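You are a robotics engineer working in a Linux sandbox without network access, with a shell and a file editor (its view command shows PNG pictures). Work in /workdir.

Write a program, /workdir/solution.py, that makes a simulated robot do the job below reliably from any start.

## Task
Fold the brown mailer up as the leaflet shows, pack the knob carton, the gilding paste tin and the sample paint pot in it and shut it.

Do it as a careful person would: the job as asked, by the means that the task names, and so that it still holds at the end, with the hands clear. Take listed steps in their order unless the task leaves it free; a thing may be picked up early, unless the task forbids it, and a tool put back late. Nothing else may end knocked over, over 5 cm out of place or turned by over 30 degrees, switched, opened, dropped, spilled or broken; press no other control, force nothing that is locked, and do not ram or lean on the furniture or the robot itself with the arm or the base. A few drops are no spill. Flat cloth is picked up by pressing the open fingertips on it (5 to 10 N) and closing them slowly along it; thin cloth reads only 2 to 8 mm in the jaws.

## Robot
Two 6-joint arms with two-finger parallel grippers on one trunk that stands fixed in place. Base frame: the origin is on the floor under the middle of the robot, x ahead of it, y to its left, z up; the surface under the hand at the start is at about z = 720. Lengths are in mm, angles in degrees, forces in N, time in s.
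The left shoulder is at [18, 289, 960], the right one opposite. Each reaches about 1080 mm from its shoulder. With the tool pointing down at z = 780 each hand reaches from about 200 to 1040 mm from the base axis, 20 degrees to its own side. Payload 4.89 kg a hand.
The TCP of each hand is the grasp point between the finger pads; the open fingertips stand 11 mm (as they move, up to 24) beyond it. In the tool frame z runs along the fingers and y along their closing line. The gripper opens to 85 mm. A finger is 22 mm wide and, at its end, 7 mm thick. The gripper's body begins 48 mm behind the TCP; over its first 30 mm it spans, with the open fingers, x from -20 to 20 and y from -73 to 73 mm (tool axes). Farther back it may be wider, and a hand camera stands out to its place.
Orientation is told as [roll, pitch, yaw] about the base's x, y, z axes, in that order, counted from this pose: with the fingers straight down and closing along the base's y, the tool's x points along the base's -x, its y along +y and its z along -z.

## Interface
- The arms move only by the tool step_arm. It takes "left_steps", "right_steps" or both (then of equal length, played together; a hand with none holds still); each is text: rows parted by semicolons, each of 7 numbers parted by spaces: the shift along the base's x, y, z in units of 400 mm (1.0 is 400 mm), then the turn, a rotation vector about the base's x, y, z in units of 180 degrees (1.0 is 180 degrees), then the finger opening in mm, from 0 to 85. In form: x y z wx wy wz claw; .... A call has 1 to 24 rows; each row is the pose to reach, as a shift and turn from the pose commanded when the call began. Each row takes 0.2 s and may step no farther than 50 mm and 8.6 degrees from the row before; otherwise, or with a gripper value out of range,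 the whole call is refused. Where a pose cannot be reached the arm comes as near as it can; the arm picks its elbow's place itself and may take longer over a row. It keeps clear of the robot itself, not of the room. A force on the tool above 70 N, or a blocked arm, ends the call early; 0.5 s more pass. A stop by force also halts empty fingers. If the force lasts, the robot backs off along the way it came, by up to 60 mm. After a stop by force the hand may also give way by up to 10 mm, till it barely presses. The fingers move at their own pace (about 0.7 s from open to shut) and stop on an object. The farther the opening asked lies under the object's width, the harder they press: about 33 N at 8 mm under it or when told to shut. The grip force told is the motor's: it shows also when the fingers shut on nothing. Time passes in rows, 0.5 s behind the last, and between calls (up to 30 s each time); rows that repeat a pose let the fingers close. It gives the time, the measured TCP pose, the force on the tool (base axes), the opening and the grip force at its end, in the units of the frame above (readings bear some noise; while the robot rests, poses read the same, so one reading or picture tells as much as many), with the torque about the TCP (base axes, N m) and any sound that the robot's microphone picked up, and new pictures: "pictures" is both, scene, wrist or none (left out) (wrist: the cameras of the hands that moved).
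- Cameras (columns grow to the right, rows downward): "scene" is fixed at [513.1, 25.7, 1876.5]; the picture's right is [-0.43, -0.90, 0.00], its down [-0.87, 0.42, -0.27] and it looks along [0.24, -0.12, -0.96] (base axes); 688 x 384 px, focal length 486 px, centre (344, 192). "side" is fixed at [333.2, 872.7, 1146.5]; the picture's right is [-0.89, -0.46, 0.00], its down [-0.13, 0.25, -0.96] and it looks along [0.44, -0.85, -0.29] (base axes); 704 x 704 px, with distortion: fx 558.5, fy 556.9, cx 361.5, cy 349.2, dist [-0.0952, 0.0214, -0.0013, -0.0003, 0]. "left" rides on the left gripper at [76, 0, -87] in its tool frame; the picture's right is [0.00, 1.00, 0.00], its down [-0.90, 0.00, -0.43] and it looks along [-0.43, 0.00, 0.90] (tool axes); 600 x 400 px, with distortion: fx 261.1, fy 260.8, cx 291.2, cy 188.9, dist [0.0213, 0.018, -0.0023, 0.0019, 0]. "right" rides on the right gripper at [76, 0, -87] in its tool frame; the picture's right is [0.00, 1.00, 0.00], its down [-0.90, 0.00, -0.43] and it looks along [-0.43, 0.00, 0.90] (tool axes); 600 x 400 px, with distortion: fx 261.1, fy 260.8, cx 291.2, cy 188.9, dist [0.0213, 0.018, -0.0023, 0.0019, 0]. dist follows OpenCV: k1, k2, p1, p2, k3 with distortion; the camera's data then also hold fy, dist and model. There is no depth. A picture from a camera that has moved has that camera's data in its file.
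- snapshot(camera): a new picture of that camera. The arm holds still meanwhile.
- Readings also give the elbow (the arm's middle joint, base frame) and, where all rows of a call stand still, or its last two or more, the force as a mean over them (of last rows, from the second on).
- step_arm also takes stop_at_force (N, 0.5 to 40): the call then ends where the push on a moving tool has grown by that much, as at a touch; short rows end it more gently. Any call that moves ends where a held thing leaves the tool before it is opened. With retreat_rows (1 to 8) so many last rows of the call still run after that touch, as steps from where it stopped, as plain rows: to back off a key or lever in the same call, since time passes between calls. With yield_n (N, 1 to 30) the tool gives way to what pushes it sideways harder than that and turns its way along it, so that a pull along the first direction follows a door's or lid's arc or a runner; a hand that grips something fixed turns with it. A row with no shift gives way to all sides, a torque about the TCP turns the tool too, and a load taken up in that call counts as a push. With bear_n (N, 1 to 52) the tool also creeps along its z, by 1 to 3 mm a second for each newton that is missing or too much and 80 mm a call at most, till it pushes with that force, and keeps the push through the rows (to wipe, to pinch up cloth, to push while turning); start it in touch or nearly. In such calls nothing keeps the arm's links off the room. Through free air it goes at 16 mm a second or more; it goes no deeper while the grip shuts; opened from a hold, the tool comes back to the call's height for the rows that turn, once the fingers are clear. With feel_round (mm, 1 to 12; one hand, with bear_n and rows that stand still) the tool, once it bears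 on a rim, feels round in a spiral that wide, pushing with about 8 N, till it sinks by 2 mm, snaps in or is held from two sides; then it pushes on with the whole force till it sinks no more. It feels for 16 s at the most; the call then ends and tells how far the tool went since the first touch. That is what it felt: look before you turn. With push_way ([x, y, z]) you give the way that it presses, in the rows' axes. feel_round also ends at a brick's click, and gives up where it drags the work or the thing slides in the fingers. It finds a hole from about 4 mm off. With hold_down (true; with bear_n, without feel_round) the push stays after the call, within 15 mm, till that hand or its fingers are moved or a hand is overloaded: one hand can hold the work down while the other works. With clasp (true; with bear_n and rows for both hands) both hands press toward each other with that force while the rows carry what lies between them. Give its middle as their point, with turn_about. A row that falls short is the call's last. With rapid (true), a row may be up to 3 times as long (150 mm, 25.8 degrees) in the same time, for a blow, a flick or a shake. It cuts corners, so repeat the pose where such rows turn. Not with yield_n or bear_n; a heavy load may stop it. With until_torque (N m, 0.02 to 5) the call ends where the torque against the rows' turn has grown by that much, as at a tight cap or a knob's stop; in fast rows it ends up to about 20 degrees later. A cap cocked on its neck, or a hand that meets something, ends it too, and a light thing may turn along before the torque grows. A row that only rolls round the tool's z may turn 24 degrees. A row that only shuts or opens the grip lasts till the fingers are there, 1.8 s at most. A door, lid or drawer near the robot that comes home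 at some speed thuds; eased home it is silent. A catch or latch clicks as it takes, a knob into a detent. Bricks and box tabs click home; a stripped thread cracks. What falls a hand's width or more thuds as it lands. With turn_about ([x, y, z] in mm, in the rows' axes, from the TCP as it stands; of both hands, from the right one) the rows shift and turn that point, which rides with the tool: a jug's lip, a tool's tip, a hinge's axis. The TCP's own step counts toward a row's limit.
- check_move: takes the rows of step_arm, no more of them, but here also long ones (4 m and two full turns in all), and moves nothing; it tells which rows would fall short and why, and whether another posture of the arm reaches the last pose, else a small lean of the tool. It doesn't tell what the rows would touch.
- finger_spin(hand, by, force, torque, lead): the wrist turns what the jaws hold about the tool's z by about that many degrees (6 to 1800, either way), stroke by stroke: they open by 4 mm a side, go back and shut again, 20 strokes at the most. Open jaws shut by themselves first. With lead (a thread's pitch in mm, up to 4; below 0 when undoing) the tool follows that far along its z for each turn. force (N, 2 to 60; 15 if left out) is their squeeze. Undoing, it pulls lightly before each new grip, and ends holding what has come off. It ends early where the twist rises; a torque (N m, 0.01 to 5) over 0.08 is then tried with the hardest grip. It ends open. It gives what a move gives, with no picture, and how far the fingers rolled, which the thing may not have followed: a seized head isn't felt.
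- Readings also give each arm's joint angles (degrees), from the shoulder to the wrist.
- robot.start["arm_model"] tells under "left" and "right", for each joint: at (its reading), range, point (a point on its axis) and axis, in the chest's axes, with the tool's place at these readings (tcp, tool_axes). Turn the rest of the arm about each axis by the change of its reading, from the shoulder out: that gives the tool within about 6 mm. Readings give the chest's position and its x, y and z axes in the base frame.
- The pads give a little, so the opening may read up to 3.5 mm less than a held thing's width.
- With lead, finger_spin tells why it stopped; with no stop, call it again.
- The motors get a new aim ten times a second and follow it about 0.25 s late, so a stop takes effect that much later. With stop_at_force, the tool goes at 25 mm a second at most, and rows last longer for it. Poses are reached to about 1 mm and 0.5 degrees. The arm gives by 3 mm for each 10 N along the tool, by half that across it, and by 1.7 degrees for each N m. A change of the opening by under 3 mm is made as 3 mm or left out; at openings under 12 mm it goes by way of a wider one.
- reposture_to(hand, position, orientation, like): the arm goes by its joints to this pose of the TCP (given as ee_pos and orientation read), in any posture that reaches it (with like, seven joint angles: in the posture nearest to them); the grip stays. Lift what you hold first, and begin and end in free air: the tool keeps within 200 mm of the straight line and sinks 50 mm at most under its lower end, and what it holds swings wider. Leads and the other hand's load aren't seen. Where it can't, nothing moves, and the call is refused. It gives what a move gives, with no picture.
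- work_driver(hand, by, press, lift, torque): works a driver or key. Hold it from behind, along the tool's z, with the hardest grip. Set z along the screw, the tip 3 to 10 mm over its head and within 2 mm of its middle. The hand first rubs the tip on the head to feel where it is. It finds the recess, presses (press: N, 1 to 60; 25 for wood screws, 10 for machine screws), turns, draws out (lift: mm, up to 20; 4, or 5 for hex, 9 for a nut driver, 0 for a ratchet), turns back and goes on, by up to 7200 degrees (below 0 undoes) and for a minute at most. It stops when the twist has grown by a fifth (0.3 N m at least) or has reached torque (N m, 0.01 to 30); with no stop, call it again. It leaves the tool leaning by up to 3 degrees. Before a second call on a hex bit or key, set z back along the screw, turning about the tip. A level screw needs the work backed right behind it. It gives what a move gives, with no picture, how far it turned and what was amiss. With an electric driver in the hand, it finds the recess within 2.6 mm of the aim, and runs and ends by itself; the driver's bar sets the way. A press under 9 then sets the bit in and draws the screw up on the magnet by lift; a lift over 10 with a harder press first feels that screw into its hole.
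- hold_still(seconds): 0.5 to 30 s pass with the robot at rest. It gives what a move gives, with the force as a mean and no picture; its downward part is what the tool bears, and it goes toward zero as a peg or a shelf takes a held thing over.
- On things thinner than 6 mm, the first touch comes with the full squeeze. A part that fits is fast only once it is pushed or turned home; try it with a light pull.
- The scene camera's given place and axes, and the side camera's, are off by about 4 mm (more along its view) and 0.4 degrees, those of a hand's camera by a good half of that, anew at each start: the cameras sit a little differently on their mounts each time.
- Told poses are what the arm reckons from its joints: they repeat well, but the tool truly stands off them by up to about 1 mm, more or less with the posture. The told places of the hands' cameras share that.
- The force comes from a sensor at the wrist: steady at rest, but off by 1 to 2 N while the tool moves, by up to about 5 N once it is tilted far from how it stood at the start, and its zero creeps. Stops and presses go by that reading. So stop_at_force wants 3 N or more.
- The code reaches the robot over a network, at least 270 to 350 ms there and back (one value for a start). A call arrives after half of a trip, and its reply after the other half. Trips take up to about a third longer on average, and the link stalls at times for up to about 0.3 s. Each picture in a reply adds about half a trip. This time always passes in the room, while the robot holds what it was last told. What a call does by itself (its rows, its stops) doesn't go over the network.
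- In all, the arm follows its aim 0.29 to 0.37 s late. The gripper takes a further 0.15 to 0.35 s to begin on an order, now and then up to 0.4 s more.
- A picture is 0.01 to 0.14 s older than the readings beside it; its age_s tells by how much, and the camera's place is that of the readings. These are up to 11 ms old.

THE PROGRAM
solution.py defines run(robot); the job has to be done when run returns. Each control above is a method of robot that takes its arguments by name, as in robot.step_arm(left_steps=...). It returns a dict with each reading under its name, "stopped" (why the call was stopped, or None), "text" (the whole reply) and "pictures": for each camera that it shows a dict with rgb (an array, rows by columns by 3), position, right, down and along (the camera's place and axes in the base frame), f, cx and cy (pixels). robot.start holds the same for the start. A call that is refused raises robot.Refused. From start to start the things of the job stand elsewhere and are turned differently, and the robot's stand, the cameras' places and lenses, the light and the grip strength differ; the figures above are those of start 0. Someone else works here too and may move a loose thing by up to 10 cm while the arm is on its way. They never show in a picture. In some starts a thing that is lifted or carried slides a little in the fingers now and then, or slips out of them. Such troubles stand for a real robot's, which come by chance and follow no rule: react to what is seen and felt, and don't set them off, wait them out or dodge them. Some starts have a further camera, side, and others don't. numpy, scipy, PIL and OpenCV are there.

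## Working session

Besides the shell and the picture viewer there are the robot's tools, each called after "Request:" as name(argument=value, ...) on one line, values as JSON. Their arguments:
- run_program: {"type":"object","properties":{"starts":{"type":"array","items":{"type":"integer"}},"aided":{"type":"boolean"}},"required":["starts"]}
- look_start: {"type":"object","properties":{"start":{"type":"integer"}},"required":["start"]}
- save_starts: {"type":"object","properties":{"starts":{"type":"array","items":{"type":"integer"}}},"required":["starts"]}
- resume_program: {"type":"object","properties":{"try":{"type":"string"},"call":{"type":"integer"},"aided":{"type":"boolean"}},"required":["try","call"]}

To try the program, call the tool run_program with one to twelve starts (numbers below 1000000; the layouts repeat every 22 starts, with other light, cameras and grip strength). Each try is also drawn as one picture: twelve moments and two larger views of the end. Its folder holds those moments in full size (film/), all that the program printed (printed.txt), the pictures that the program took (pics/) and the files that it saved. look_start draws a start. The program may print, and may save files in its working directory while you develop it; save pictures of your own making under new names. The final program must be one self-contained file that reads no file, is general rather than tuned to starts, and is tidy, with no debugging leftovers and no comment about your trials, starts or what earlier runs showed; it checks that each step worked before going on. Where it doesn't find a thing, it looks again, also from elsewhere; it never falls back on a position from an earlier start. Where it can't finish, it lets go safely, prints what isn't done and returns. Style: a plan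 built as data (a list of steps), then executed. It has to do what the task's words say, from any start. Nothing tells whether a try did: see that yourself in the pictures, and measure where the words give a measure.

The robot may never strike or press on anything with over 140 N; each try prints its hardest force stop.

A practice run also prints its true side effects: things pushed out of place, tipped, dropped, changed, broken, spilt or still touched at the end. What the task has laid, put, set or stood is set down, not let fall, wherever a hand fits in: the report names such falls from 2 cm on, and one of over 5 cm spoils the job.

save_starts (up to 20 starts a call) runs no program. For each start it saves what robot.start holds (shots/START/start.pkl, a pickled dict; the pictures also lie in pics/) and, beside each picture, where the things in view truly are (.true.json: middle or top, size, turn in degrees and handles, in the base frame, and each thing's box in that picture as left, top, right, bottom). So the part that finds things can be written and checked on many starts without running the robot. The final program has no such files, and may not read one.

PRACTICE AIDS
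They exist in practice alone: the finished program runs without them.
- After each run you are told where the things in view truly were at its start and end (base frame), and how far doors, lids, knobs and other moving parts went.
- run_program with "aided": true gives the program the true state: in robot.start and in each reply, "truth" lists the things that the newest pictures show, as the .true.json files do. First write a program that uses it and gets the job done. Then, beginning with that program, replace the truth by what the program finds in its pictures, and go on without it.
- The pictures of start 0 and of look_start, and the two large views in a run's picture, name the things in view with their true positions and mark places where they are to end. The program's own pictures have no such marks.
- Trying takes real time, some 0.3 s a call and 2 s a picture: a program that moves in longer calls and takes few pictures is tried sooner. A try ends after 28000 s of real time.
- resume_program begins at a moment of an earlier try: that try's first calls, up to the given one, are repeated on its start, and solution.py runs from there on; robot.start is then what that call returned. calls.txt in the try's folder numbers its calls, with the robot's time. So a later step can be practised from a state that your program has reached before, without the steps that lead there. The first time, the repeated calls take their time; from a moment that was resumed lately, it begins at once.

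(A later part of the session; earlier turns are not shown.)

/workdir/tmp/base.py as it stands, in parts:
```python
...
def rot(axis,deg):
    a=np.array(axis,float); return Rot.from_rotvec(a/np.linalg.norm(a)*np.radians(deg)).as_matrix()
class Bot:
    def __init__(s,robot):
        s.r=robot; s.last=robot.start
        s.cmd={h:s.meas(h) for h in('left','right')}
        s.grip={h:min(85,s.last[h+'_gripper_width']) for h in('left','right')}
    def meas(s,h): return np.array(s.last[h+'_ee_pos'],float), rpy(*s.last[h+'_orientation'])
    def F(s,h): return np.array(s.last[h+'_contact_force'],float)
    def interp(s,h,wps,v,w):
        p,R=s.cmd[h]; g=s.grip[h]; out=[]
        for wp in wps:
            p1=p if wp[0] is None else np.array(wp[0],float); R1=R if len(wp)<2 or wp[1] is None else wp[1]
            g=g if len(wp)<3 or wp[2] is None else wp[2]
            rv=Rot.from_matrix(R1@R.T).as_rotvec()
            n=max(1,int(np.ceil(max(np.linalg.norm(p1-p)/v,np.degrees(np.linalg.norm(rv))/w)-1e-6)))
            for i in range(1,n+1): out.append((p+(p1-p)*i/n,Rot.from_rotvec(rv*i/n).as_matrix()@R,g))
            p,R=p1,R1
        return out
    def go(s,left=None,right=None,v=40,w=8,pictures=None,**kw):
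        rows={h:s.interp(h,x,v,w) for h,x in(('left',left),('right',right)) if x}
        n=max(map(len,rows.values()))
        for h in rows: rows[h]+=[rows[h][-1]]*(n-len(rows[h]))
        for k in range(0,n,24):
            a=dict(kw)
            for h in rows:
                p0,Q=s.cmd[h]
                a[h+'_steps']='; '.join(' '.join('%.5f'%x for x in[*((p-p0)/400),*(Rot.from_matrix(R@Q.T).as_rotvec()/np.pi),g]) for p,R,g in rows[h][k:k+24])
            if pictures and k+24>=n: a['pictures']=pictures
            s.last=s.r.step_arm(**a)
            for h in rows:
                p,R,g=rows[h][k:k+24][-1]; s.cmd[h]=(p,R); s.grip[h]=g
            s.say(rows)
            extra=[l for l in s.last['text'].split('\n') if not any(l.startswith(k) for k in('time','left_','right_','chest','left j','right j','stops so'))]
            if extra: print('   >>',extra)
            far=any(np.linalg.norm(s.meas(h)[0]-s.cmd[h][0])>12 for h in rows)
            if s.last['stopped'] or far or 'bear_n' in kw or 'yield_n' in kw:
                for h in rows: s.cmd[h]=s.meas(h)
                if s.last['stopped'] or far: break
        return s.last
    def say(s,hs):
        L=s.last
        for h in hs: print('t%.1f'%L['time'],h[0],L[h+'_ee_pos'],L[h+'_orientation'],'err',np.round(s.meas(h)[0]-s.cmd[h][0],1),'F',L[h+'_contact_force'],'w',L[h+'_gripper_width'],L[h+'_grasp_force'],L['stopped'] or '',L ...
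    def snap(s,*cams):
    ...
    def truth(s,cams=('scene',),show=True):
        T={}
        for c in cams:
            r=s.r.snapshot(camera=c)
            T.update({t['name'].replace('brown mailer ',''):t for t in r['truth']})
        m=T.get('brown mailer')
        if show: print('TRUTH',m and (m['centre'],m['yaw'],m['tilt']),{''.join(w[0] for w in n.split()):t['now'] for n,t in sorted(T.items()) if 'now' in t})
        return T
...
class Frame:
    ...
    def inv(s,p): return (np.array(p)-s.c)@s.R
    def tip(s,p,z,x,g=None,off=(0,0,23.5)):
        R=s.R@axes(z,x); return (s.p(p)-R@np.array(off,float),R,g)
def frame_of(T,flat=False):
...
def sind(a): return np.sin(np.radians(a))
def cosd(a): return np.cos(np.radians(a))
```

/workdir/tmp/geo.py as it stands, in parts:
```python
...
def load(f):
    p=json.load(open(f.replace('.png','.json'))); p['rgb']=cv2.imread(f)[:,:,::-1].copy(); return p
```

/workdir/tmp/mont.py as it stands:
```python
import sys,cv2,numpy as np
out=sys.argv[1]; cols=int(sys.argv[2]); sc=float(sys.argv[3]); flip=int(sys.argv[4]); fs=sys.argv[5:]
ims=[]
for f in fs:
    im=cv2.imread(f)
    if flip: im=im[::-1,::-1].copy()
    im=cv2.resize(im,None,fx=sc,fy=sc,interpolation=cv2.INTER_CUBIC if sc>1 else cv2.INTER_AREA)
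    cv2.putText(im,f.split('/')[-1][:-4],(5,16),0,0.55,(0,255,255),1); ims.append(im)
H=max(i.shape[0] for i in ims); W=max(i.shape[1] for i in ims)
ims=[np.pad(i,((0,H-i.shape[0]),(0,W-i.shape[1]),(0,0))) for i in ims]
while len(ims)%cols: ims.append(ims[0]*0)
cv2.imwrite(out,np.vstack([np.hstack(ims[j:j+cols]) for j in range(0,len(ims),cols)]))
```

Request:
resume_program(try="004_start0", call=13, aided=true)

```text
start 0: the program ran to its end; ended at 90 s after 38 calls; force stops 0; side effects: none; picture: runs/005_start0/film.png
truly, at the start (base frame, mm): brown mailer middle [739.0, -103.0, 721.0], turned -107.0 degrees; knob carton middle [803.0, -414.0, 743.0], turned 97.0 degrees; brown mailer inside top [743.0, -104.0, 723.0], turned -107.0 degrees; gilding paste tin middle [719.0, -425.0, 739.0], turned 97.0 degrees; sample paint pot middle [635.0, -436.0, 745.0], turned 97.0 degrees; brown mailer left front ear middle [693.0, 32.0, 721.0], turned to -0.0 degrees (shut 90.0, open 0.0); brown mailer left wall top middle [785.0, 45.0, 721.0], turned to 0.0 degrees (shut 90.0, open 0.0); brown mailer left inner wall middle [795.0, 75.0, 721.0], turned to 0.0 degrees (shut 90.0, open 0.0); brown mailer left outer wall middle [776.0, 14.0, 721.0], turned to -0.0 degrees (shut 90.0, open 0.0); brown mailer front wall middle [658.0, -78.0, 721.0], turned to 0.0 degrees (shut 90.0, open 0.0); brown mailer right inner wall middle [683.0, -281.0, 721.0], turned to 0.0 degrees (shut 90.0, open 0.0); brown mailer left back ear middle [854.0, -19.0, 721.0], turned to 0.0 degrees (shut 90.0, open 0.0); order board middle [719.0, -425.0, 724.0], turned 97.0 degrees; brown mailer right wall top middle [692.0, -251.0, 721.0], turned to 0.0 degrees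 (shut 90.0, open 0.0); brown mailer right front ear middle [624.0, -187.0, 721.0], turned to -0.0 degrees (shut 90.0, open 0.0); brown mailer right outer wall middle [702.0, -220.0, 721.0], turned to -0.0 degrees (shut 90.0, open 0.0)
truly, at the end (base frame, mm): brown mailer middle [598.0, -29.0, 721.0], turned -103.0 degrees; knob carton middle [803.0, -414.0, 743.0], turned 97.0 degrees; brown mailer inside top [602.0, -30.0, 723.0], turned -103.0 degrees; gilding paste tin middle [719.0, -425.0, 739.0], turned 97.0 degrees; sample paint pot middle [635.0, -436.0, 745.0], turned 97.0 degrees; brown mailer front wall middle [515.0, -10.0, 722.0], turned to 0.1 degrees (shut 90.0, open 0.0); brown mailer right front ear middle [490.0, -122.0, 722.0], turned to 0.0 degrees (shut 90.0, open 0.0); brown mailer left front ear middle [542.0, 102.0, 722.0], turned to 0.0 degrees (shut 90.0, open 0.0); brown mailer right outer wall middle [571.0, -148.0, 722.0], turned to 0.1 degrees (shut 90.0, open 0.0); brown mailer left outer wall middle [626.0, 91.0, 722.0], turned to 0.0 degrees (shut 90.0, open 0.0); brown mailer left wall top middle [633.0, 122.0, 722.0], turned to 0.0 degrees (shut 90.0, open 0.0); brown mailer left inner wall middle [640.0, 153.0, 722.0], turned to 0.0 degrees (shut 90.0, open 0.0); brown mailer right wall top middle [563.0, -180.0, 722.0], turned to 0.0 degrees (shut 90.0, open 0.0); brown mailer right inner wall middle [556.0, -211.0, 722.0], turned to -0.0 degrees (shut 90.0, open 0.0); brown mailer back wall middle [682.0, -48.0, 721.0], turned to -0.0 degrees (shut 90.0, open 0.0); brown mailer left back ear middle [706.0, 64.0, 722.0], turned to 0.0 degrees (shut 90.0, open 0.0)
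truly, parts that move: brown mailer left front ear turns from 90 (shut) to 0 (open) degrees: -0 at the start, -0 to -0 on the way, 0 at the end; brown mailer left wall top turns from 90 (shut) to 0 (open) degrees: 0 at the start, 0 to 0 on the way, 0 at the end; brown mailer left inner wall turns from 90 (shut) to 0 (open) degrees: 0 at the start, 0 to 0 on the way, 0 at the end; brown mailer left outer wall turns from 90 (shut) to 0 (open) degrees: -0 at the start, -0 to 0.1 on the way, 0 at the end; brown mailer front wall turns from 90 (shut) to 0 (open) degrees: 0 at the start, 0 to 0.1 on the way, 0.1 at the end; brown mailer right inner wall turns from 90 (shut) to 0 (open) degrees: 0 at the start, 0 to 0 on the way, -0 at the end; brown mailer left back ear turns from 90 (shut) to 0 (open) degrees: 0 at the start, 0 to 0 on the way, 0 at the end; brown mailer right wall top turns from 90 (shut) to 0 (open) degrees: 0 at the start, 0 to 0 on the way, 0 at the end
.9] F [-3.9, -0.2, 6.3] w 0.0 22.8  
t66.9 r [574.7, -81.5, 746.4] [0.2, 0.1, 75.3] err [-0.9  0.1  1.9] F [-3.3, 1.4, 5.4] w 0.0 22.8  
t68.4 r [578.7, -82.0, 746.3] [0.2, 0.1, 75.3] err [-0.8  0.6  1.8] F [-4.3, 1.7, 5.9] w 0.0 23.1  
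t69.7 r [579.3, -82.7, 764.1] [0.0, 0.1, 75.2] err [-0.2 -0.1 -0.4] F [-1.6, 0.4, -0.5] w 0.0 25.0  
t71.7 r [456.7, -33.2, 749.6] [-0.2, 0.1, 76.2] err [0.1 0.3 0.1] F [-0.2, -1.0, -0.1] w 0.0 25.5  
t73.5 r [456.8, -33.1, 743.4] [-0.2, 0.1, 76.2] err [0.2 0.4 3.9] F [-1.0, 0.3, 0.0] w 0.0 25.7 stopped in row 4 (right hand): the force on the tool changed by as much as was asked; the commanded pose now lies on the row's line, as far along as the tool got 
   >> ["stopped in row 4 (right hand): the force on the tool changed by as much as was asked; the commanded pose now lies on the row's line, as far along as the tool got"]
t74.8 r [456.6, -33.4, 744.5] [-0.2, 0.1, 76.2] err [-0.2 -0.3  0.3] F [-1.2, 0.4, -0.6] w 0.0 25.5  
t77.3 r [465.9, -36.0, 744.7] [-0.2, 0.1, 76.2] err [-0.6 -0.5  0.5] F [-1.2, -0.3, -0.5] w 0.0 25.5  
[  49.55623495 -114.92421343   24.2       ]
t79.1 r [468.1, -36.5, 754.2] [-0.2, 0.1, 76.2] err [-0.2 -0.5  0. ] F [-1.1, -0.3, -0.4] w 0.0 25.6  
TRUTH ([598.0, -29.0, 721.0], -103.0, 0) {'bw': -0.0, 'fw': 0.1, 'lbe': 0.0, 'lfe': 0.0, 'liw': 0.0, 'low': 0.0, 'lwt': 0.0, 'rfe': 0.0, 'riw': -0.0, 'row': 0.1, 'rwt': 0.0}
t81.5 r [470.5, -36.7, 764.1] [-0.2, 0.1, 76.2] err [-0.3 -0.1  0.2] F [-0.7, 0.4, -0.7] w 0.0 25.4  
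TRUTH ([598.0, -29.0, 721.0], -103.0, 0) {'bw': -0.0, 'fw': 0.1, 'lbe': 0.0, 'lfe': 0.0, 'liw': 0.0, 'low': 0.0, 'lwt': 0.0, 'rfe': 0.0, 'riw': -0.0, 'row': 0.1, 'rwt': 0.0}
t83.9 r [474.5, -37.4, 772.7] [-0.2, 0.1, 76.2] err [-0.4  0.3 -0.2] F [-0.6, -0.3, -0.5] w 0.0 25.1  
TRUTH ([598.0, -29.0, 721.0], -103.0, 0) {'bw': -0.0, 'fw': 0.1, 'lbe': 0.0, 'lfe': 0.0, 'liw': 0.0, 'low': 0.0, 'lwt': 0.0, 'rfe': 0.0, 'riw': -0.0, 'row': 0.1, 'rwt': 0.0}
t86.4 r [480.5, -39.1, 781.1] [-0.2, 0.1, 76.2] err [-0.  -0.  -0.1] F [-1.0, 0.4, 0.0] w 0.0 25.5  
TRUTH ([598.0, -29.0, 721.0], -103.0, 0) {'bw': -0.0, 'fw': 0.1, 'lbe': 0.0, 'lfe': 0.0, 'liw': 0.0, 'low': 0.0, 'lwt': 0.0, 'rfe': 0.0, 'riw': -0.0, 'row': 0.1, 'rwt': 0.0}
t88.9 r [486.4, -41.2, 788.9] [-0.2, 0.1, 76.2] err [-1.  -0.4  0.7] F [-0.7, -0.3, -0.8] w 0.0 25.4  
TRUTH ([598.0, -29.0, 721.0], -103.0, 0) {'bw': -0.0, 'fw': 0.1, 'lbe': 0.0, 'lfe': 0.0, 'liw': 0.0, 'low': 0.0, 'lwt': 0.0, 'rfe': 0.0, 'riw': -0.0, 'row': 0.1, 'rwt': 0.0}
```

```bash
cd /workdir; grep -v '>>' runs/005_start0/printed.txt | cut -c1-170 | head -36; ls runs/005_start0/pics | grep png | tr '\n' ' '
```

```text
TRUTH ([590.0, -16.0, 722.0], -104.0, 0) {'bw': -0.0, 'fw': 0.1, 'lfe': 0.0, 'liw': 0.0, 'rbe': 0.0, 'rfe': 0.0, 'riw': 0.0, 'rlw': 0.0, 'row': 0.1, 'rwt': 0.0}
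frame [590.  -15.6] -104.15
t29.6 l [520.3, 59.9, 899.7] [0.7, 73.1, 90.9] err [ 0.3 -0.1 -0.3] F [-1.2, -2.7, -2.3] w 85.2 0.0  
t29.6 r [520.1, -50.0, 880.5] [0.0, -0.1, -0.2] err [0.1 0.  0.5] F [-0.4, 0.3, 0.5] w 0.0 26.6  
t33.5 r [520.2, -29.8, 880.2] [0.0, 0.0, -90.0] err [0.2 0.2 0.2] F [-0.9, -0.1, -0.2] w 0.0 26.7  
t36.7 r [520.2, -29.8, 880.2] [0.1, 0.0, -89.9] err [0.2 0.2 0.2] F [-0.8, -0.3, -0.2] w 50.3 0.0  
t40.8 l [520.0, 149.8, 900.6] [-0.4, 73.3, 89.6] err [ 0.  -0.2  0.6] F [-1.4, -3.9, -1.9] w 85.2 0.1  
t40.8 r [520.4, -150.4, 880.6] [0.1, 0.0, 0.2] err [ 0.4 -0.4  0.6] F [-0.7, 1.3, -0.4] w 0.0 25.4  
t43.7 l [554.3, 110.0, 864.6] [47.3, 37.5, 177.0] err [-59.3  73.  110.1] F [-2.1, -1.1, -1.6] w 0.0 26.1  
t43.7 r [563.6, -70.0, 811.4] [0.1, -0.1, 68.3] err [-4.5 -8.4 57.9] F [-1.1, 0.0, -0.9] w 0.0 25.6  
t45.2 l [554.7, 110.9, 863.2] [47.3, 36.3, 177.3] err [-27.   34.6  55.9] F [-1.9, -1.3, -1.8] w 0.0 26.6  
t46.9 l [554.8, 110.9, 857.0] [47.2, 36.3, 177.3] err [ 0.1  0.  -0.2] F [-2.0, -1.5, -1.6] w 0.0 26.3  
t48.3 l [554.8, 110.8, 857.0] [47.2, 36.3, 177.3] err [ 0.1 -0.1 -0.2] F [-2.0, -1.5, -1.6] w 0.0 26.2  
t48.3 r [563.7, -70.4, 811.4] [0.1, -0.2, 68.2] err [ 0.1 -0.4  0. ] F [-1.1, 0.3, -0.7] w 0.0 25.7  
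t54.1 r [567.9, -63.2, 746.5] [0.0, 0.1, 75.3] err [-0.2 -1.6  5. ] F [-0.3, 1.4, 0.6] w 0.0 23.1 stopped in row 24 (right hand): the force on the tool changed by as much
t55.3 r [567.8, -63.3, 746.3] [0.0, 0.1, 75.2] err [-0.1 -0.1  1.8] F [-1.4, 0.2, 4.5] w 0.0 23.4  
t56.7 l [554.7, 110.8, 857.1] [47.2, 36.3, 177.3] err [ 0.  -0.1 -0.1] F [-2.1, -1.4, -1.6] w 0.0 27.0  
t56.7 r [567.8, -63.3, 746.3] [0.0, 0.1, 75.2] err [-0.1 -0.1  1.8] F [-1.9, 0.3, 4.3] w 0.0 23.1  
t58.2 r [566.8, -66.3, 746.4] [0.0, 0.0, 75.3] err [-0.1  0.8  1.9] F [-0.1, 1.9, 4.8] w 0.0 23.3  
t59.6 r [566.1, -69.5, 746.5] [0.0, 0.0, 75.3] err [0.2 1.5 2. ] F [-1.1, 2.7, 4.5] w 0.0 23.3  
t61.1 r [565.3, -73.4, 746.3] [0.0, 0.0, 75.3] err [0.3 1.4 1.8] F [-0.1, 2.8, 4.0] w 0.0 23.7  
t62.6 r [564.0, -77.3, 746.5] [0.0, 0.0, 75.2] err [0.  1.4 2. ] F [0.1, 3.1, 4.0] w 0.0 22.7  
t64.0 r [567.1, -79.0, 746.3] [0.2, 0.1, 75.3] err [-0.8  0.7  1.8] F [-3.9, 0.9, 4.8] w 0.0 23.2  
t65.5 r [571.2, -79.9, 746.4] [0.1, 0.1, 75.3] err [-0.5  0.8  1.9] F [-3.9, -0.2, 6.3] w 0.0 22.8  
t66.9 r [574.7, -81.5, 746.4] [0.2, 0.1, 75.3] err [-0.9  0.1  1.9] F [-3.3, 1.4, 5.4] w 0.0 22.8  
t68.4 r [578.7, -82.0, 746.3] [0.2, 0.1, 75.3] err [-0.8  0.6  1.8] F [-4.3, 1.7, 5.9] w 0.0 23.1  
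t69.7 r [579.3, -82.7, 764.1] [0.0, 0.1, 75.2] err [-0.2 -0.1 -0.4] F [-1.6, 0.4, -0.5] w 0.0 25.0  
t71.7 r [456.7, -33.2, 749.6] [-0.2, 0.1, 76.2] err [0.1 0.3 0.1] F [-0.2, -1.0, -0.1] w 0.0 25.5  
t73.5 r [456.8, -33.1, 743.4] [-0.2, 0.1, 76.2] err [0.2 0.4 3.9] F [-1.0, 0.3, 0.0] w 0.0 25.7 stopped in row 4 (right hand): the force on the tool changed by as much as
t74.8 r [456.6, -33.4, 744.5] [-0.2, 0.1, 76.2] err [-0.2 -0.3  0.3] F [-1.2, 0.4, -0.6] w 0.0 25.5  
t77.3 r [465.9, -36.0, 744.7] [-0.2, 0.1, 76.2] err [-0.6 -0.5  0.5] F [-1.2, -0.3, -0.5] w 0.0 25.5  
[  49.55623495 -114.92421343   24.2       ]
t79.1 r [468.1, -36.5, 754.2] [-0.2, 0.1, 76.2] err [-0.2 -0.5  0. ] F [-1.1, -0.3, -0.4] w 0.0 25.6  
TRUTH ([598.0, -29.0, 721.0], -103.0, 0) {'bw': -0.0, 'fw': 0.1, 'lbe': 0.0, 'lfe': 0.0, 'liw': 0.0, 'low': 0.0, 'lwt': 0.0, 'rfe': 0.0, 'riw': -0.0, 'row': 0.1, 'rwt': 0
t81.5 r [470.5, -36.7, 764.1] [-0.2, 0.1, 76.2] err [-0.3 -0.1  0.2] F [-0.7, 0.4, -0.7] w 0.0 25.4  
TRUTH ([598.0, -29.0, 721.0], -103.0, 0) {'bw': -0.0, 'fw': 0.1, 'lbe': 0.0, 'lfe': 0.0, 'liw': 0.0, 'low': 0.0, 'lwt': 0.0, 'rfe': 0.0, 'riw': -0.0, 'row': 0.1, 'rwt': 0
017_side.png 018_scene.png 019_side.png 020_left.png 020_right.png 021_right.png 023_left.png 025_left.png 052_right.png 054_right.png 055_scene.png 056_right.png 057_scene.png 058_right.png 059_scene.png 060_right.png 061_scene.png 062_right.png 063_scene.png 
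```

```bash
cd /workdir; P=runs/005_start0/pics; python3 tmp/mont.py tmp/m.png 2 1.5 0 $P/020_left.png $P/023_left.png $P/025_left.png $P/020_right.png $P/021_right.png $P/052_right.png; pip list 2>/dev/null; which gcc g++ cc
```

```text
which: no gcc in (/usr/local/sbin:/usr/local/bin:/usr/sbin:/usr/bin:/sbin:/bin)
which: no g++ in (/usr/local/sbin:/usr/local/bin:/usr/sbin:/usr/bin:/sbin:/bin)
which: no cc in (/usr/local/sbin:/usr/local/bin:/usr/sbin:/usr/bin:/sbin:/bin)
```

View /workdir/tmp/m.png

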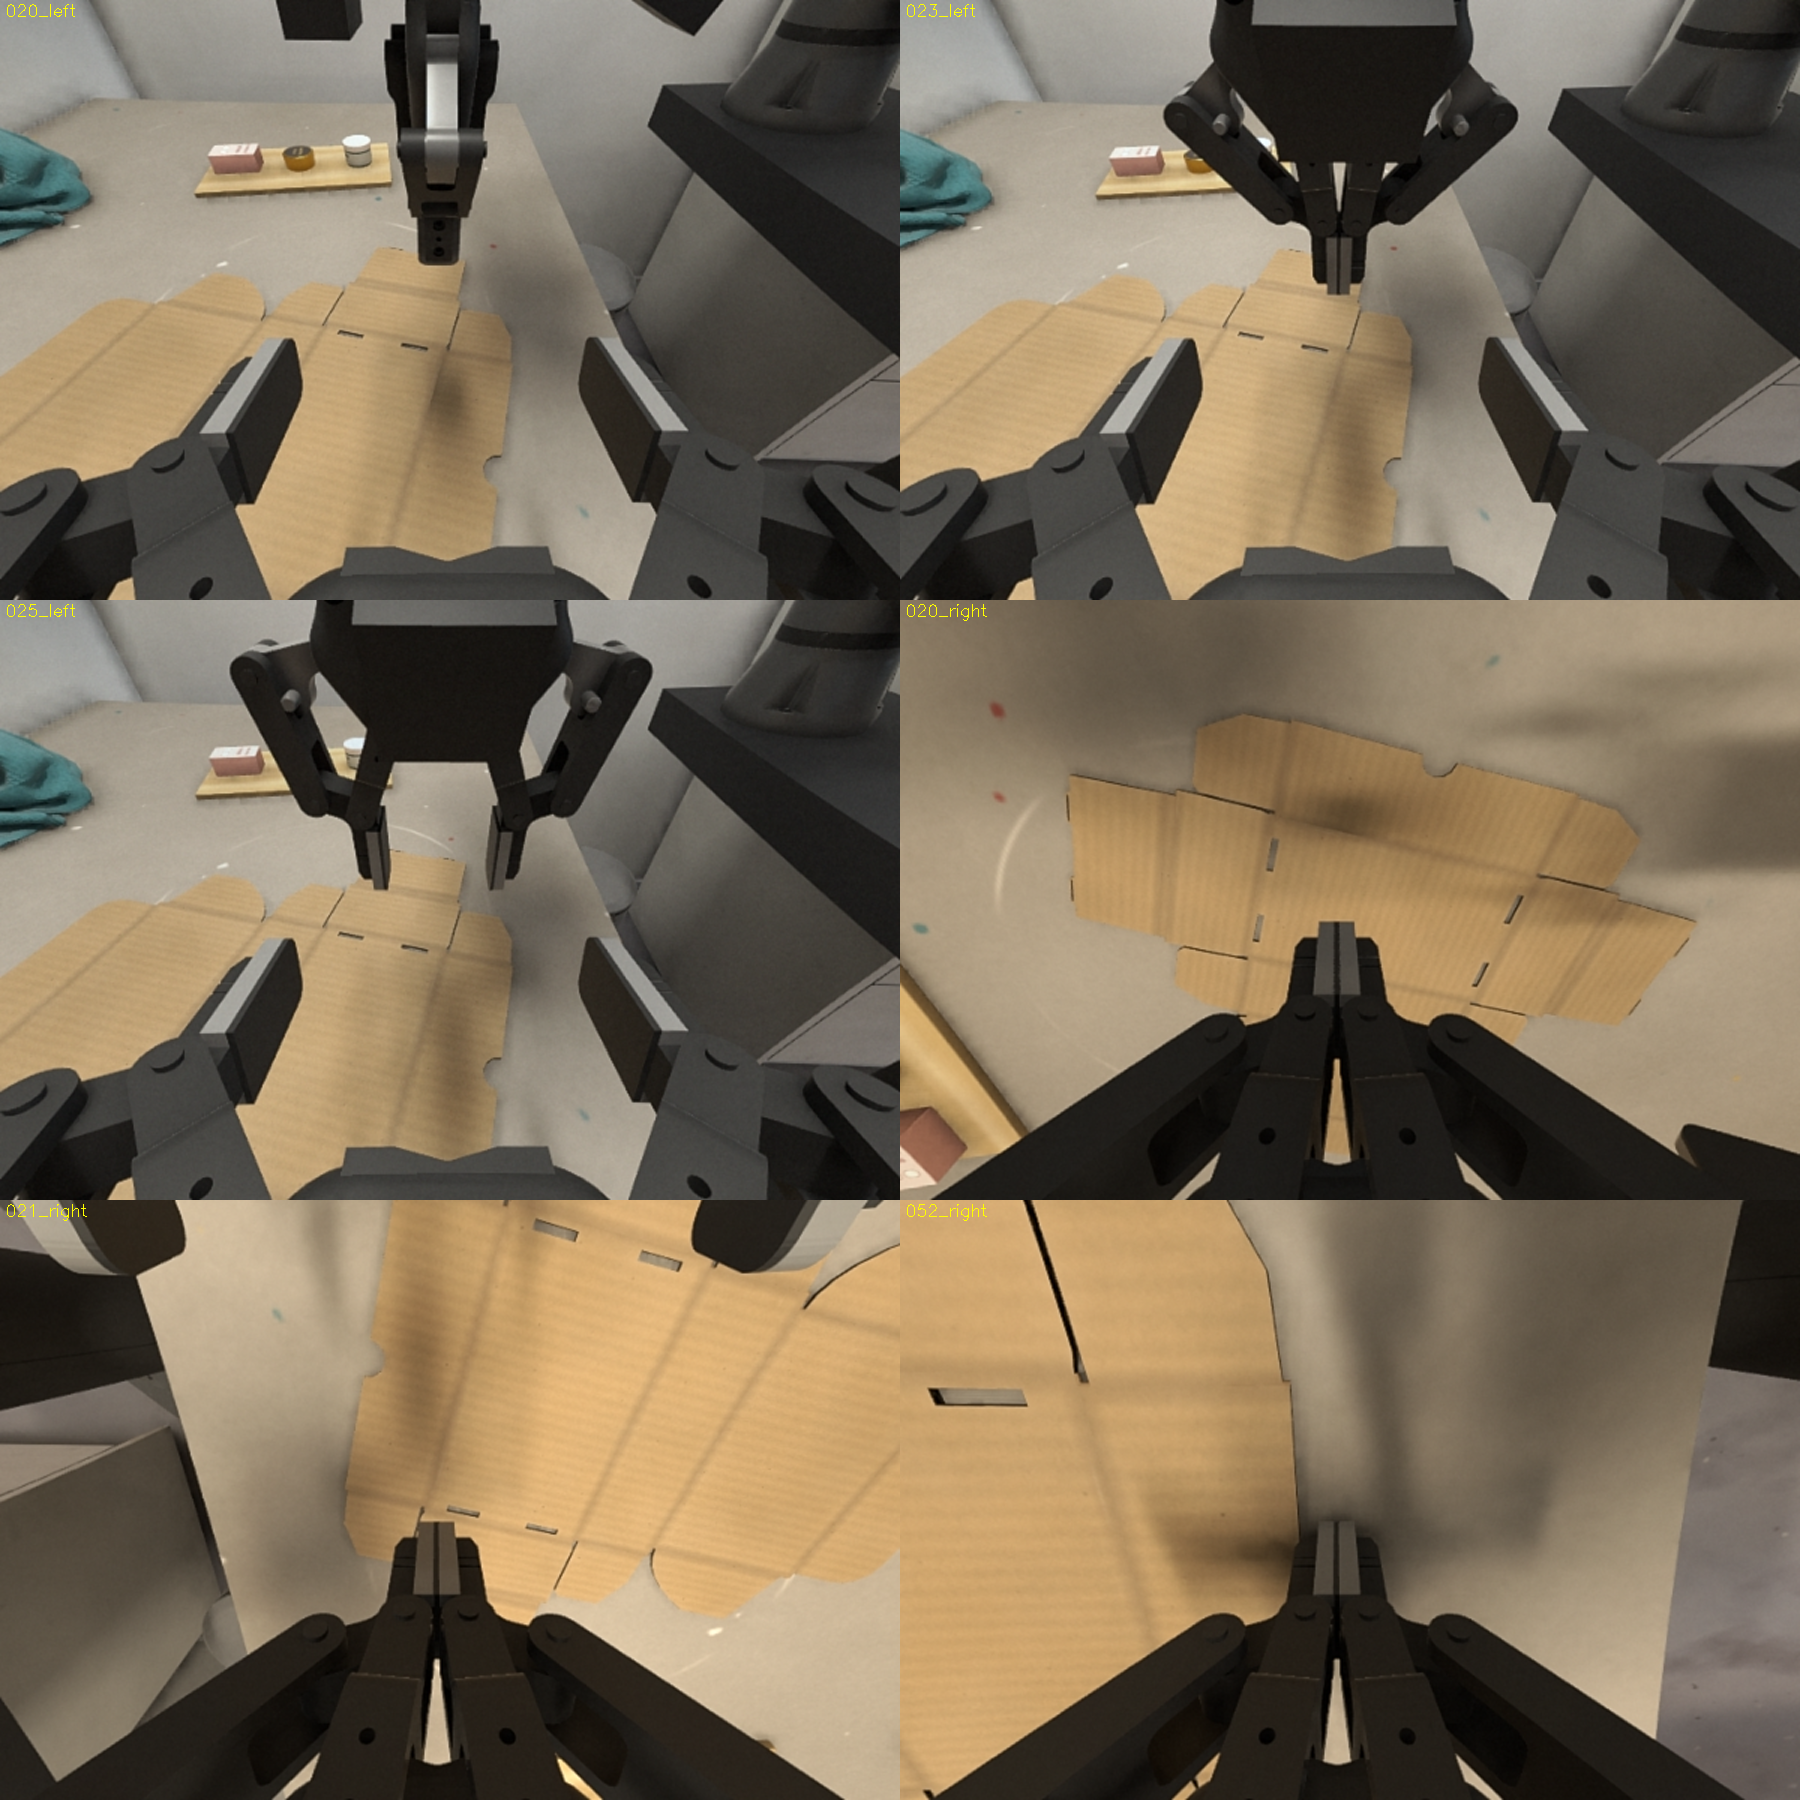

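```bash
cd /workdir; cat > tmp/kin.py <<'E'
import numpy as np, pickle
from scipy.spatial.transform import Rotation as Rot
R0=np.diag([-1.,1,-1])
def rv2m(v):
    t=np.linalg.norm(v)
    if t<1e-12: return np.eye(3)
    k=v/t; K=np.array([[0,-k[2],k[1]],[k[2],0,-k[0]],[-k[1],k[0],0]])
    return np.eye(3)+np.sin(t)*K+(1-np.cos(t))*K@K
J=[0,1,3,4,5,6]
class Kin:
    def __init__(s,m,chest=(0,0,960)):
        s.at=np.array(m['at'])[J]; s.rng=np.array(m['range'])[J]; s.pt=np.array(m['point'])[J]+chest
        s.ax=np.array(m['axis'])[J]; s.ax/=np.linalg.norm(s.ax,axis=1)[:,None]
        s.tcp=np.array(m['tcp'])+chest; s.Rt=Rot.from_matrix(np.array(m['tool_axes']).T).as_matrix(); s.q=s.at.copy()
    def fk(s,q):
        R=np.eye(3); t=np.zeros(3); P=[]; A=[]
        for i in range(6):
            p=R@s.pt[i]+t; a=R@s.ax[i]; P.append(p); A.append(a)
            Q=rv2m(a*np.radians(q[i]-s.at[i])); R=Q@R; t=Q@(t-p)+p
        return R@s.tcp+t,R@s.Rt,np.array(P),np.array(A)
    def ik(s,p,R,q=None):
        q=(s.q if q is None else q).copy()
        for it in range(40):
            p0,Q,P,A=s.fk(q)
            e=np.r_[p-p0,200*Rot.from_matrix(R@Q.T).as_rotvec()]
            if np.linalg.norm(e)<0.05: break
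            Jm=np.vstack([np.cross(A,p0-P).T,200*A.T])
            d=np.degrees(np.linalg.solve(Jm.T@Jm+25*np.eye(6),Jm.T@e))
            d*=min(1,15/np.abs(d).max())
            q=np.clip(q+d,s.rng[:,0]+3,s.rng[:,1]-3)
        return q,np.linalg.norm(e)
def hand_pts(g):
    """sample spheres (x,y,z,r) of the gripper in the tool frame"""
    h=g/2; ly=h-5.5; lz=np.sqrt(57.5**2-ly**2); zj=60.9+lz-138.4; tip=zj+45
    S=[]
    for sg in(-1,1):
        for z in np.linspace(tip-3.5,tip-34,7):
            for x in(-7.5,0,7.5): S.append((x,sg*(h+3.5),z,3.5))
        for z in np.linspace(tip-11,tip-34,5):
            for x in(-5,5): S.append((x,sg*(h+8.5),z,4.5))
        a=np.array([h+7.6,zj]); b=np.array([h+25.6,zj-6.5]); c=np.array([55.5+(62-55.5)*min(1,g/45),-64-24*g/85]); d=np.array([13.2,-77.5])
        for t in np.linspace(0,1,4):
            for x in(-8,8): S.append((x,sg*(a+(b-a)*t)[0],(a+(b-a)*t)[1],6.5))
        for t in np.linspace(0,1,7):
            for x in(-8,8): S.append((x,sg*(b+(c-b)*t)[0],(b+(c-b)*t)[1],7))
            for x in(-13,13): S.append((x,sg*(a+(d-a)*t)[0],(a+(d-a)*t)[1],6.5))
        for z in(-78,-95,-112):
            for x in(-18,18): S.append((x,sg*24,z,18))
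    S+=[(0,0,-135,40),(0,0,-160,40),(0,0,-190,40),(84,0,-104,22),(55,0,-120,12),(-55,0,-110,20)]
    return np.array(S)
def body(k,q,g):
    p,R,P,A=k.fk(q); H=hand_pts(g)
    S=[np.c_[p+H[:,:3]@R.T,H[:,3]]]
    z=R[:,2]; w3=P[5]-z*100; w2=P[4]; w1=P[3]
    n2=(w3-w2)/np.linalg.norm(w3-w2); n1=(w2-w1)/np.linalg.norm(w2-w1)
    for a,b,r in((w3+z*50,w3-z*25,42),(w3,w2-n2*25,42),(w2,w1-n1*25,42),(w1,P[2],42),(P[2],P[1],58)):
        n=int(np.linalg.norm(b-a)/25)+2
        S.append(np.c_[a+(b-a)*np.linspace(0,1,n)[:,None],np.full(n,r)])
    return np.vstack(S)
class Mock:
    class Refused(Exception): pass
    def __init__(s,start=0,truth=None):
        s.start=pickle.load(open(f'/workdir/shots/{start}/start.pkl','rb'))
        s.k={h:Kin(s.start['arm_model'][h]) for h in('left','right')}
        s.cmd={h:s.k[h].fk(s.k[h].q)[:2] for h in s.k}; s.g={h:85. for h in s.k}; s.t=0; s.n=0; s.truth=truth; s.log=[]
        s.start['truth']=truth
    def reply(s):
        r={'time':s.t,'stopped':None,'text':'','pictures':s.start['pictures'],'truth':s.truth}
        for h,k in s.k.items():
            p,R=k.fk(k.q)[:2]
            r[h+'_ee_pos']=[round(float(x),1) for x in p]; r[h+'_orientation']=[round(float(x),1) for x in Rot.from_matrix(R@R0).as_euler('xyz',degrees=True)]
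            r[h+'_contact_force']=[0,0,0]; r[h+'_ft_torque']=[0,0,0]; r[h+'_gripper_width']=s.g[h]; r[h+'_grasp_force']=0
        return r
    def snapshot(s,camera): return s.reply()
    def hold_still(s,seconds): s.t+=seconds+.4; s.n+=1; return s.reply()
    def step_arm(s,left_steps=None,right_steps=None,**kw):
        rows={h:np.array([r.split() for r in t.split(';')],float) for h,t in(('left',left_steps),('right',right_steps)) if t}
        n=len(next(iter(rows.values()))); s.n+=1; base=dict(s.cmd); w={}
        for i in range(n):
            for h,r in rows.items():
                p=base[h][0]+400*r[i,:3]; R=rv2m(r[i,3:6]*np.pi)@base[h][1]
                assert np.linalg.norm(p-s.cmd[h][0])<=50 and np.degrees(Rot.from_matrix(R@s.cmd[h][1].T).magnitude())<=8.6,'step'
                q,e=s.k[h].ik(p,R); s.k[h].q=q; s.cmd[h]=(p,R); s.g[h]=r[i,6]
                if e>1: w[h+' short']=(round(e),q.round())
                if abs(q[4]-90)>72: w[h+' near singular']=q.round()
            S={h:body(s.k[h],s.k[h].q,s.g[h]) for h in s.k}
            a,b=S['left'],S['right']
            d=(np.linalg.norm(a[:,None,:3]-b[None,:,:3],axis=2)-a[:,None,3]-b[None,:,3]).min()
            if d<20: w['gap']=min(w.get('gap',99),round(d))
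            for h in rows:
                z=(S[h][:,2]-S[h][:,3]).min()
                if z<719: w[h+' low']=min(w.get(h+' low',999),round(z))
            s.log.append((s.n,{h:(s.cmd[h],s.g[h],s.k[h].q.copy()) for h in s.k}))
        if w: print('!!! call',s.n,w)
        s.t+=n*.2+.9
        return s.reply()
E
python3 - <<'E'
s=open('/workdir/tmp/base.py').read()
a=s.index('    def interp'); b=s.index('    def go')
s=s[:a]+'''    def interp(s,h,wps,v,w):
        p,R=s.cmd[h]; g=s.grip[h]; out=[]
        for wp in wps:
            p1=p if wp[0] is None else np.array(wp[0],float); R1=R if len(wp)<2 or wp[1] is None else wp[1]
            g=g if len(wp)<3 or wp[2] is None else wp[2]
            a0,a1=lean_yaw(h,R),lean_yaw(h,R1)
            ang=np.hypot(np.linalg.norm((a1-a0)[:2]),abs((a1-a0)[2])+0.3*np.linalg.norm((a1-a0)[:2])*(abs((a1-a0)[2])>5))
            n=max(1,int(np.ceil(max(np.linalg.norm(p1-p)/v,np.degrees(0)+ang/w)-1e-6)))
            for i in range(1,n+1): out.append((p+(p1-p)*i/n,from_lean_yaw(a0+(a1-a0)*i/n),g))
            p,R=p1,R1
        return out
'''+s[b:]
s=s.replace('class Bot:','''def lean_yaw(h,R):
    z=R[:,2]; c=np.cross([0,0,-1],z); n=np.linalg.norm(c)
    rv=c/max(n,1e-9)*np.arctan2(n,-z[2])
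    Y=Rot.from_rotvec(-rv).as_matrix()@R@R0
    yaw=np.degrees(np.arctan2(Y[1,0],Y[0,0])); mid=-35 if h=='left' else 35
    return np.r_[np.degrees(rv[:2]),(yaw-mid+180)%360-180+mid]
def from_lean_yaw(a): return Rot.from_rotvec([a[0],a[1],0],degrees=True).as_matrix()@rot((0,0,1),a[2])@R0
class Bot:''')
s=s.replace("s.last['stopped'] or ''","X").replace("L['stopped'] or ''","(L['stopped'] or '')[:70]")
s=s.replace("'stops so')","'stops so','stopped in')")
open('/workdir/tmp/base.py','w').write(s)
E
cat > tmp/dry.py <<'E'
import sys; sys.path.insert(0,'tmp')
from kin import *
import importlib.util
sp=importlib.util.spec_from_file_location('sol','solution.py'); sol=importlib.util.module_from_spec(sp); sp.loader.exec_module(sol)
c=[float(x) for x in sys.argv[1:4]]
F=sol.Frame(c[:2],c[2])
T=[{'name':'brown mailer '+n if n!='brown mailer' else n,'centre':list(F.p(*p,1)),'yaw':c[2],'tilt':0} for n,p in dict(sol.PIV,**sol.FLAT).items()]
m=Mock(0,T); sol.run(m); print(m.t,m.n)
E
cat > tmp/p3.py <<'E'
def run(robot):
    b=Bot(robot)
    B=frame_of(b.truth(('scene',)),True)
    zl=(0.3,0,-1); zr=(0,0,-1)
    b.go(left=[B.tip((-50,10,60),zl,(-1,0,0),0),B.tip((-50,10,8),zl,(-1,0,0),0)],right=[B.tip((50,-126,60),zr,(1,0,0),0),B.tip((50,-126,5),zr,(1,0,0),0)])
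    b.go(left=[B.tip((-50,10,-2),zl,(-1,0,0),0)],v=3,stop_at_force=4)
    b.go(left=[(b.cmd['left'][0]-[0,0,8],)],v=3)
    b.go(right=[B.tip((50,-126,-4),zr,(1,0,0),0)],v=3,stop_at_force=4)
    b.go(right=[(b.cmd['right'][0]+[0,0,0.6],)],v=2)
    b.go(right=[(b.cmd['right'][0]+B.R@[0,12,0],)],v=1.5,stop_at_force=4,pictures='wrist')
    q=B.inv(b.cmd['right'][0]); print(q)
    for a in (10,20,30,45,60):
        b.go(right=[(B.p(q+[0,1+57.5*(1-cosd(a)),57.5*sind(a)]),)],v=5,pictures='wrist' if a in(30,60) else None)
        print({t['name'][13:]:t['now'] for t in b.last.get('truth',[]) if 'now' in t})
    b.truth(('side',))
E
cat tmp/base.py tmp/p3.py > solution.py; python3 tmp/dry.py 590 -16 -104 | cut -c1-150
```

```text
TRUTH ([np.float64(590.0), np.float64(-16.0), np.float64(721.0)], -104.0, 0) {}
frame [590. -16.] -104.0
t4.1 l [613.3, 36.6, 750.6] [-0.0, -16.7, -104.0] err [-0.1 -0.   0.1] F [0, 0, 0] w 0.0 0  
t4.1 r [455.8, -34.1, 748.5] [-0.0, 0.0, 76.0] err [ 0.2 -0.1  0. ] F [0, 0, 0] w 0.0 0  
   >> ['']
!!! call 2 {'left low': 715}
t5.8 l [613.3, 36.6, 740.6] [-0.0, -16.7, -104.0] err [-0.1 -0.   0.1] F [0, 0, 0] w 0.0 0  
   >> ['']
!!! call 3 {'left low': 707}
t7.3 l [613.3, 36.7, 732.6] [-0.0, -16.7, -104.0] err [-0.1  0.1  0.1] F [0, 0, 0] w 0.0 0  
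   >> ['']
!!! call 4 {'right low': 715}
t8.8 r [455.8, -34.1, 739.5] [-0.0, 0.0, 76.0] err [ 0.2 -0.1  0. ] F [0, 0, 0] w 0.0 0  
   >> ['']
!!! call 5 {'right low': 715}
t9.9 r [455.8, -34.1, 740.1] [-0.0, 0.0, 76.0] err [ 0.2 -0.1  0. ] F [0, 0, 0] w 0.0 0  
   >> ['']
!!! call 6 {'right low': 715}
t12.4 r [467.5, -37.0, 740.1] [-0.0, 0.0, 76.0] err [ 0.2 -0.1  0. ] F [0, 0, 0] w 0.0 0  
   >> ['']
[  50.  -114.    20.1]
!!! call 7 {'right low': 719}
t13.9 r [469.3, -37.5, 750.1] [-0.0, 0.0, 76.0] err [ 0.2 -0.1  0. ] F [0, 0, 0] w 0.0 0  
   >> ['']
{}
t15.4 r [471.8, -38.1, 759.8] [-0.0, 0.0, 76.0] err [ 0.2 -0.1  0. ] F [0, 0, 0] w 0.0 0  
   >> ['']
{}
t16.9 r [475.9, -39.1, 768.9] [-0.0, 0.0, 76.0] err [ 0.2 -0.1  0. ] F [0, 0, 0] w 0.0 0  
   >> ['']
{}
t18.6 r [484.8, -41.4, 780.8] [-0.0, -0.0, 76.0] err [ 0.2 -0.1  0. ] F [0, 0, 0] w 0.0 0  
   >> ['']
{}
t20.3 r [496.4, -44.2, 789.9] [-0.0, 0.0, 76.0] err [ 0.2 -0.1  0. ] F [0, 0, 0] w 0.0 0  
   >> ['']
{}
TRUTH ([np.float64(590.0), np.float64(-16.0), np.float64(721.0)], -104.0, 0) {}
20.299999999999997 11
```

Request:
resume_program(try="004_start0", call=13, aided=true)

```text
start 0: the program ran to its end; ended at 49 s after 13 calls; force stops 0; side effects: none; picture: runs/006_start0/film.png
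truly, at the start (base frame, mm): brown mailer middle [739.0, -103.0, 721.0], turned -107.0 degrees; knob carton middle [803.0, -414.0, 743.0], turned 97.0 degrees; brown mailer inside top [743.0, -104.0, 723.0], turned -107.0 degrees; gilding paste tin middle [719.0, -425.0, 739.0], turned 97.0 degrees; sample paint pot middle [635.0, -436.0, 745.0], turned 97.0 degrees; brown mailer left front ear middle [693.0, 32.0, 721.0], turned to -0.0 degrees (shut 90.0, open 0.0); brown mailer left wall top middle [785.0, 45.0, 721.0], turned to 0.0 degrees (shut 90.0, open 0.0); brown mailer left inner wall middle [795.0, 75.0, 721.0], turned to 0.0 degrees (shut 90.0, open 0.0); brown mailer left outer wall middle [776.0, 14.0, 721.0], turned to -0.0 degrees (shut 90.0, open 0.0); brown mailer front wall middle [658.0, -78.0, 721.0], turned to 0.0 degrees (shut 90.0, open 0.0); brown mailer right inner wall middle [683.0, -281.0, 721.0], turned to 0.0 degrees (shut 90.0, open 0.0); brown mailer left back ear middle [854.0, -19.0, 721.0], turned to 0.0 degrees (shut 90.0, open 0.0); order board middle [719.0, -425.0, 724.0], turned 97.0 degrees; brown mailer right wall top middle [692.0, -251.0, 721.0], turned to 0.0 degrees (shut 90.0, open 0.0); brown mailer right front ear middle [624.0, -187.0, 721.0], turned to -0.0 degrees (shut 90.0, open 0.0); brown mailer right outer wall middle [702.0, -220.0, 721.0], turned to -0.0 degrees (shut 90.0, open 0.0)
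truly, at the end (base frame, mm): brown mailer middle [595.0, -16.0, 721.0], turned -102.0 degrees; knob carton middle [803.0, -414.0, 743.0], turned 97.0 degrees; brown mailer inside top [599.0, -17.0, 723.0], turned -102.0 degrees; gilding paste tin middle [719.0, -425.0, 739.0], turned 97.0 degrees; sample paint pot middle [635.0, -436.0, 745.0], turned 97.0 degrees; brown mailer left outer wall middle [622.0, 104.0, 722.0], turned to 0.0 degrees (shut 90.0, open 0.0); brown mailer front wall middle [512.0, 2.0, 721.0], turned to -0.0 degrees (shut 90.0, open 0.0); brown mailer right front ear middle [489.0, -110.0, 722.0], turned to 0.0 degrees (shut 90.0, open 0.0); brown mailer back wall middle [679.0, -34.0, 721.0], turned to -0.0 degrees (shut 90.0, open 0.0); brown mailer left back ear middle [702.0, 78.0, 722.0], turned to 0.0 degrees (shut 90.0, open 0.0); brown mailer left wall top middle [629.0, 135.0, 722.0], turned to 0.0 degrees (shut 90.0, open 0.0); brown mailer left front ear middle [538.0, 114.0, 722.0], turned to 0.0 degrees (shut 90.0, open 0.0); brown mailer left inner wall middle [636.0, 166.0, 722.0], turned to 0.0 degrees (shut 90.0, open 0.0); brown mailer right outer wall middle [569.0, -136.0, 722.0], turned to 0.1 degrees (shut 90.0, open 0.0); brown mailer right wall top middle [562.0, -167.0, 722.0], turned to 0.0 degrees (shut 90.0, open 0.0); brown mailer left lid wing middle [784.0, 48.0, 722.0], turned to 0.0 degrees (shut 90.0, open 0.0)
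truly, parts that move: brown mailer left front ear turns from 90 (shut) to 0 (open) degrees: -0 at the start, -0 to -0 on the way, 0 at the end; brown mailer left wall top turns from 90 (shut) to 0 (open) degrees: 0 at the start, 0 to 0 on the way, 0 at the end; brown mailer left inner wall turns from 90 (shut) to 0 (open) degrees: 0 at the start, 0 to 0 on the way, 0 at the end; brown mailer left outer wall turns from 90 (shut) to 0 (open) degrees: -0 at the start, -0 to -0 on the way, 0 at the end; brown mailer front wall turns from 90 (shut) to 0 (open) degrees: 0 at the start, 0 to 0.1 on the way, -0 at the end; brown mailer right inner wall turns from 90 (shut) to 0 (open) degrees: 0 at the start, 0 to 0 on the way, 0 at the end; brown mailer left back ear turns from 90 (shut) to 0 (open) degrees: 0 at the start, 0 to 0 on the way, 0 at the end; brown mailer right wall top turns from 90 (shut) to 0 (open) degrees: 0 at the start, 0 to 0 on the way, 0 at the end
0, 37.1, 748.0] [0.1, -16.7, -104.1] err [0.  0.  7.5] F [-4.6, 0.2, 17.6] w 0.0 23.1  
t34.3 r [455.8, -33.2, 743.5] [0.1, -0.2, 75.8] err [0.2 0.1 4. ] F [0.1, 0.4, 0.8] w 0.0 24.9 stopped in row 3 (right hand): the force on the tool changed by as muc 
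t35.6 r [455.8, -33.3, 743.5] [0.1, -0.3, 75.8] err [ 0.  -0.1 -0.6] F [0.2, 0.3, 0.3] w 0.0 25.1  
t38.6 r [466.3, -35.6, 743.8] [0.1, -0.3, 75.8] err [-1.1  0.5 -0.3] F [-1.0, -0.3, 0.4] w 0.0 25.1 stopped in row 8 (right hand): the force on the tool changed by as muc 
[  49.65863236 -115.10130577   23.8       ]
t40.5 r [468.3, -36.5, 753.7] [0.1, -0.3, 75.8] err [ 0.2 -0.4 -0.1] F [-0.9, 0.7, -0.7] w 0.0 25.0  
{'front wall': -0.0, 'left outer wall': 0.0, 'right front ear': 0.0, 'back wall': -0.0, 'left back ear': 0.0, 'left wall top': 0.0, 'left front ear': 0.0, 'left inner wall': 0.0, 'right outer wall': 0.1, 'right wall top': 0.0, 'left lid wing': 0.0}
t42.1 r [470.7, -37.4, 763.6] [0.1, -0.3, 75.8] err [ 0.1 -0.7  0.1] F [-1.1, 0.2, -0.9] w 0.0 24.9  
{'front wall': -0.0, 'left outer wall': 0.0, 'right front ear': 0.0, 'back wall': -0.0, 'left back ear': 0.0, 'left wall top': 0.0, 'left front ear': 0.0, 'left inner wall': 0.0, 'right outer wall': 0.1, 'right wall top': 0.0, 'left lid wing': 0.0}
t43.8 r [474.5, -38.3, 772.5] [0.1, -0.3, 75.8] err [-0.2 -0.6 -0. ] F [-0.9, 0.4, -1.5] w 0.0 24.4  
{'left outer wall': 0.0, 'front wall': -0.0, 'right front ear': 0.0, 'back wall': -0.0, 'left back ear': 0.0, 'left wall top': 0.0, 'left front ear': 0.0, 'left inner wall': 0.0, 'right outer wall': 0.1, 'right wall top': 0.0, 'left lid wing': 0.0}
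t45.8 r [483.6, -40.5, 784.6] [0.1, -0.3, 75.8] err [-0.  -0.5  0.1] F [-1.6, 0.6, -0.9] w 0.0 25.0  
{'left outer wall': 0.0, 'front wall': -0.0, 'right front ear': 0.0, 'back wall': -0.0, 'left back ear': 0.0, 'left wall top': 0.0, 'left front ear': 0.0, 'left inner wall': 0.0, 'right outer wall': 0.1, 'right wall top': 0.0, 'left lid wing': 0.0}
t47.7 r [495.2, -42.9, 793.3] [0.1, -0.3, 75.8] err [ 0.1 -0.  -0.3] F [-1.3, 0.4, -0.5] w 0.0 25.1  
{'left outer wall': 0.0, 'front wall': -0.0, 'right front ear': 0.0, 'back wall': -0.0, 'left back ear': 0.0, 'left wall top': 0.0, 'left front ear': 0.0, 'left inner wall': 0.0, 'right outer wall': 0.1, 'right wall top': 0.0, 'left lid wing': 0.0}
TRUTH ([595.0, -16.0, 721.0], -102.0, 0) {'bw': -0.0, 'fw': -0.0, 'lbe': 0.0, 'lfe': 0.0, 'liw': 0.0, 'llw': 0.0, 'low': 0.0, 'lwt': 0.0, 'rfe': 0.0, 'row': 0.1, 'rwt': 0.0}
```

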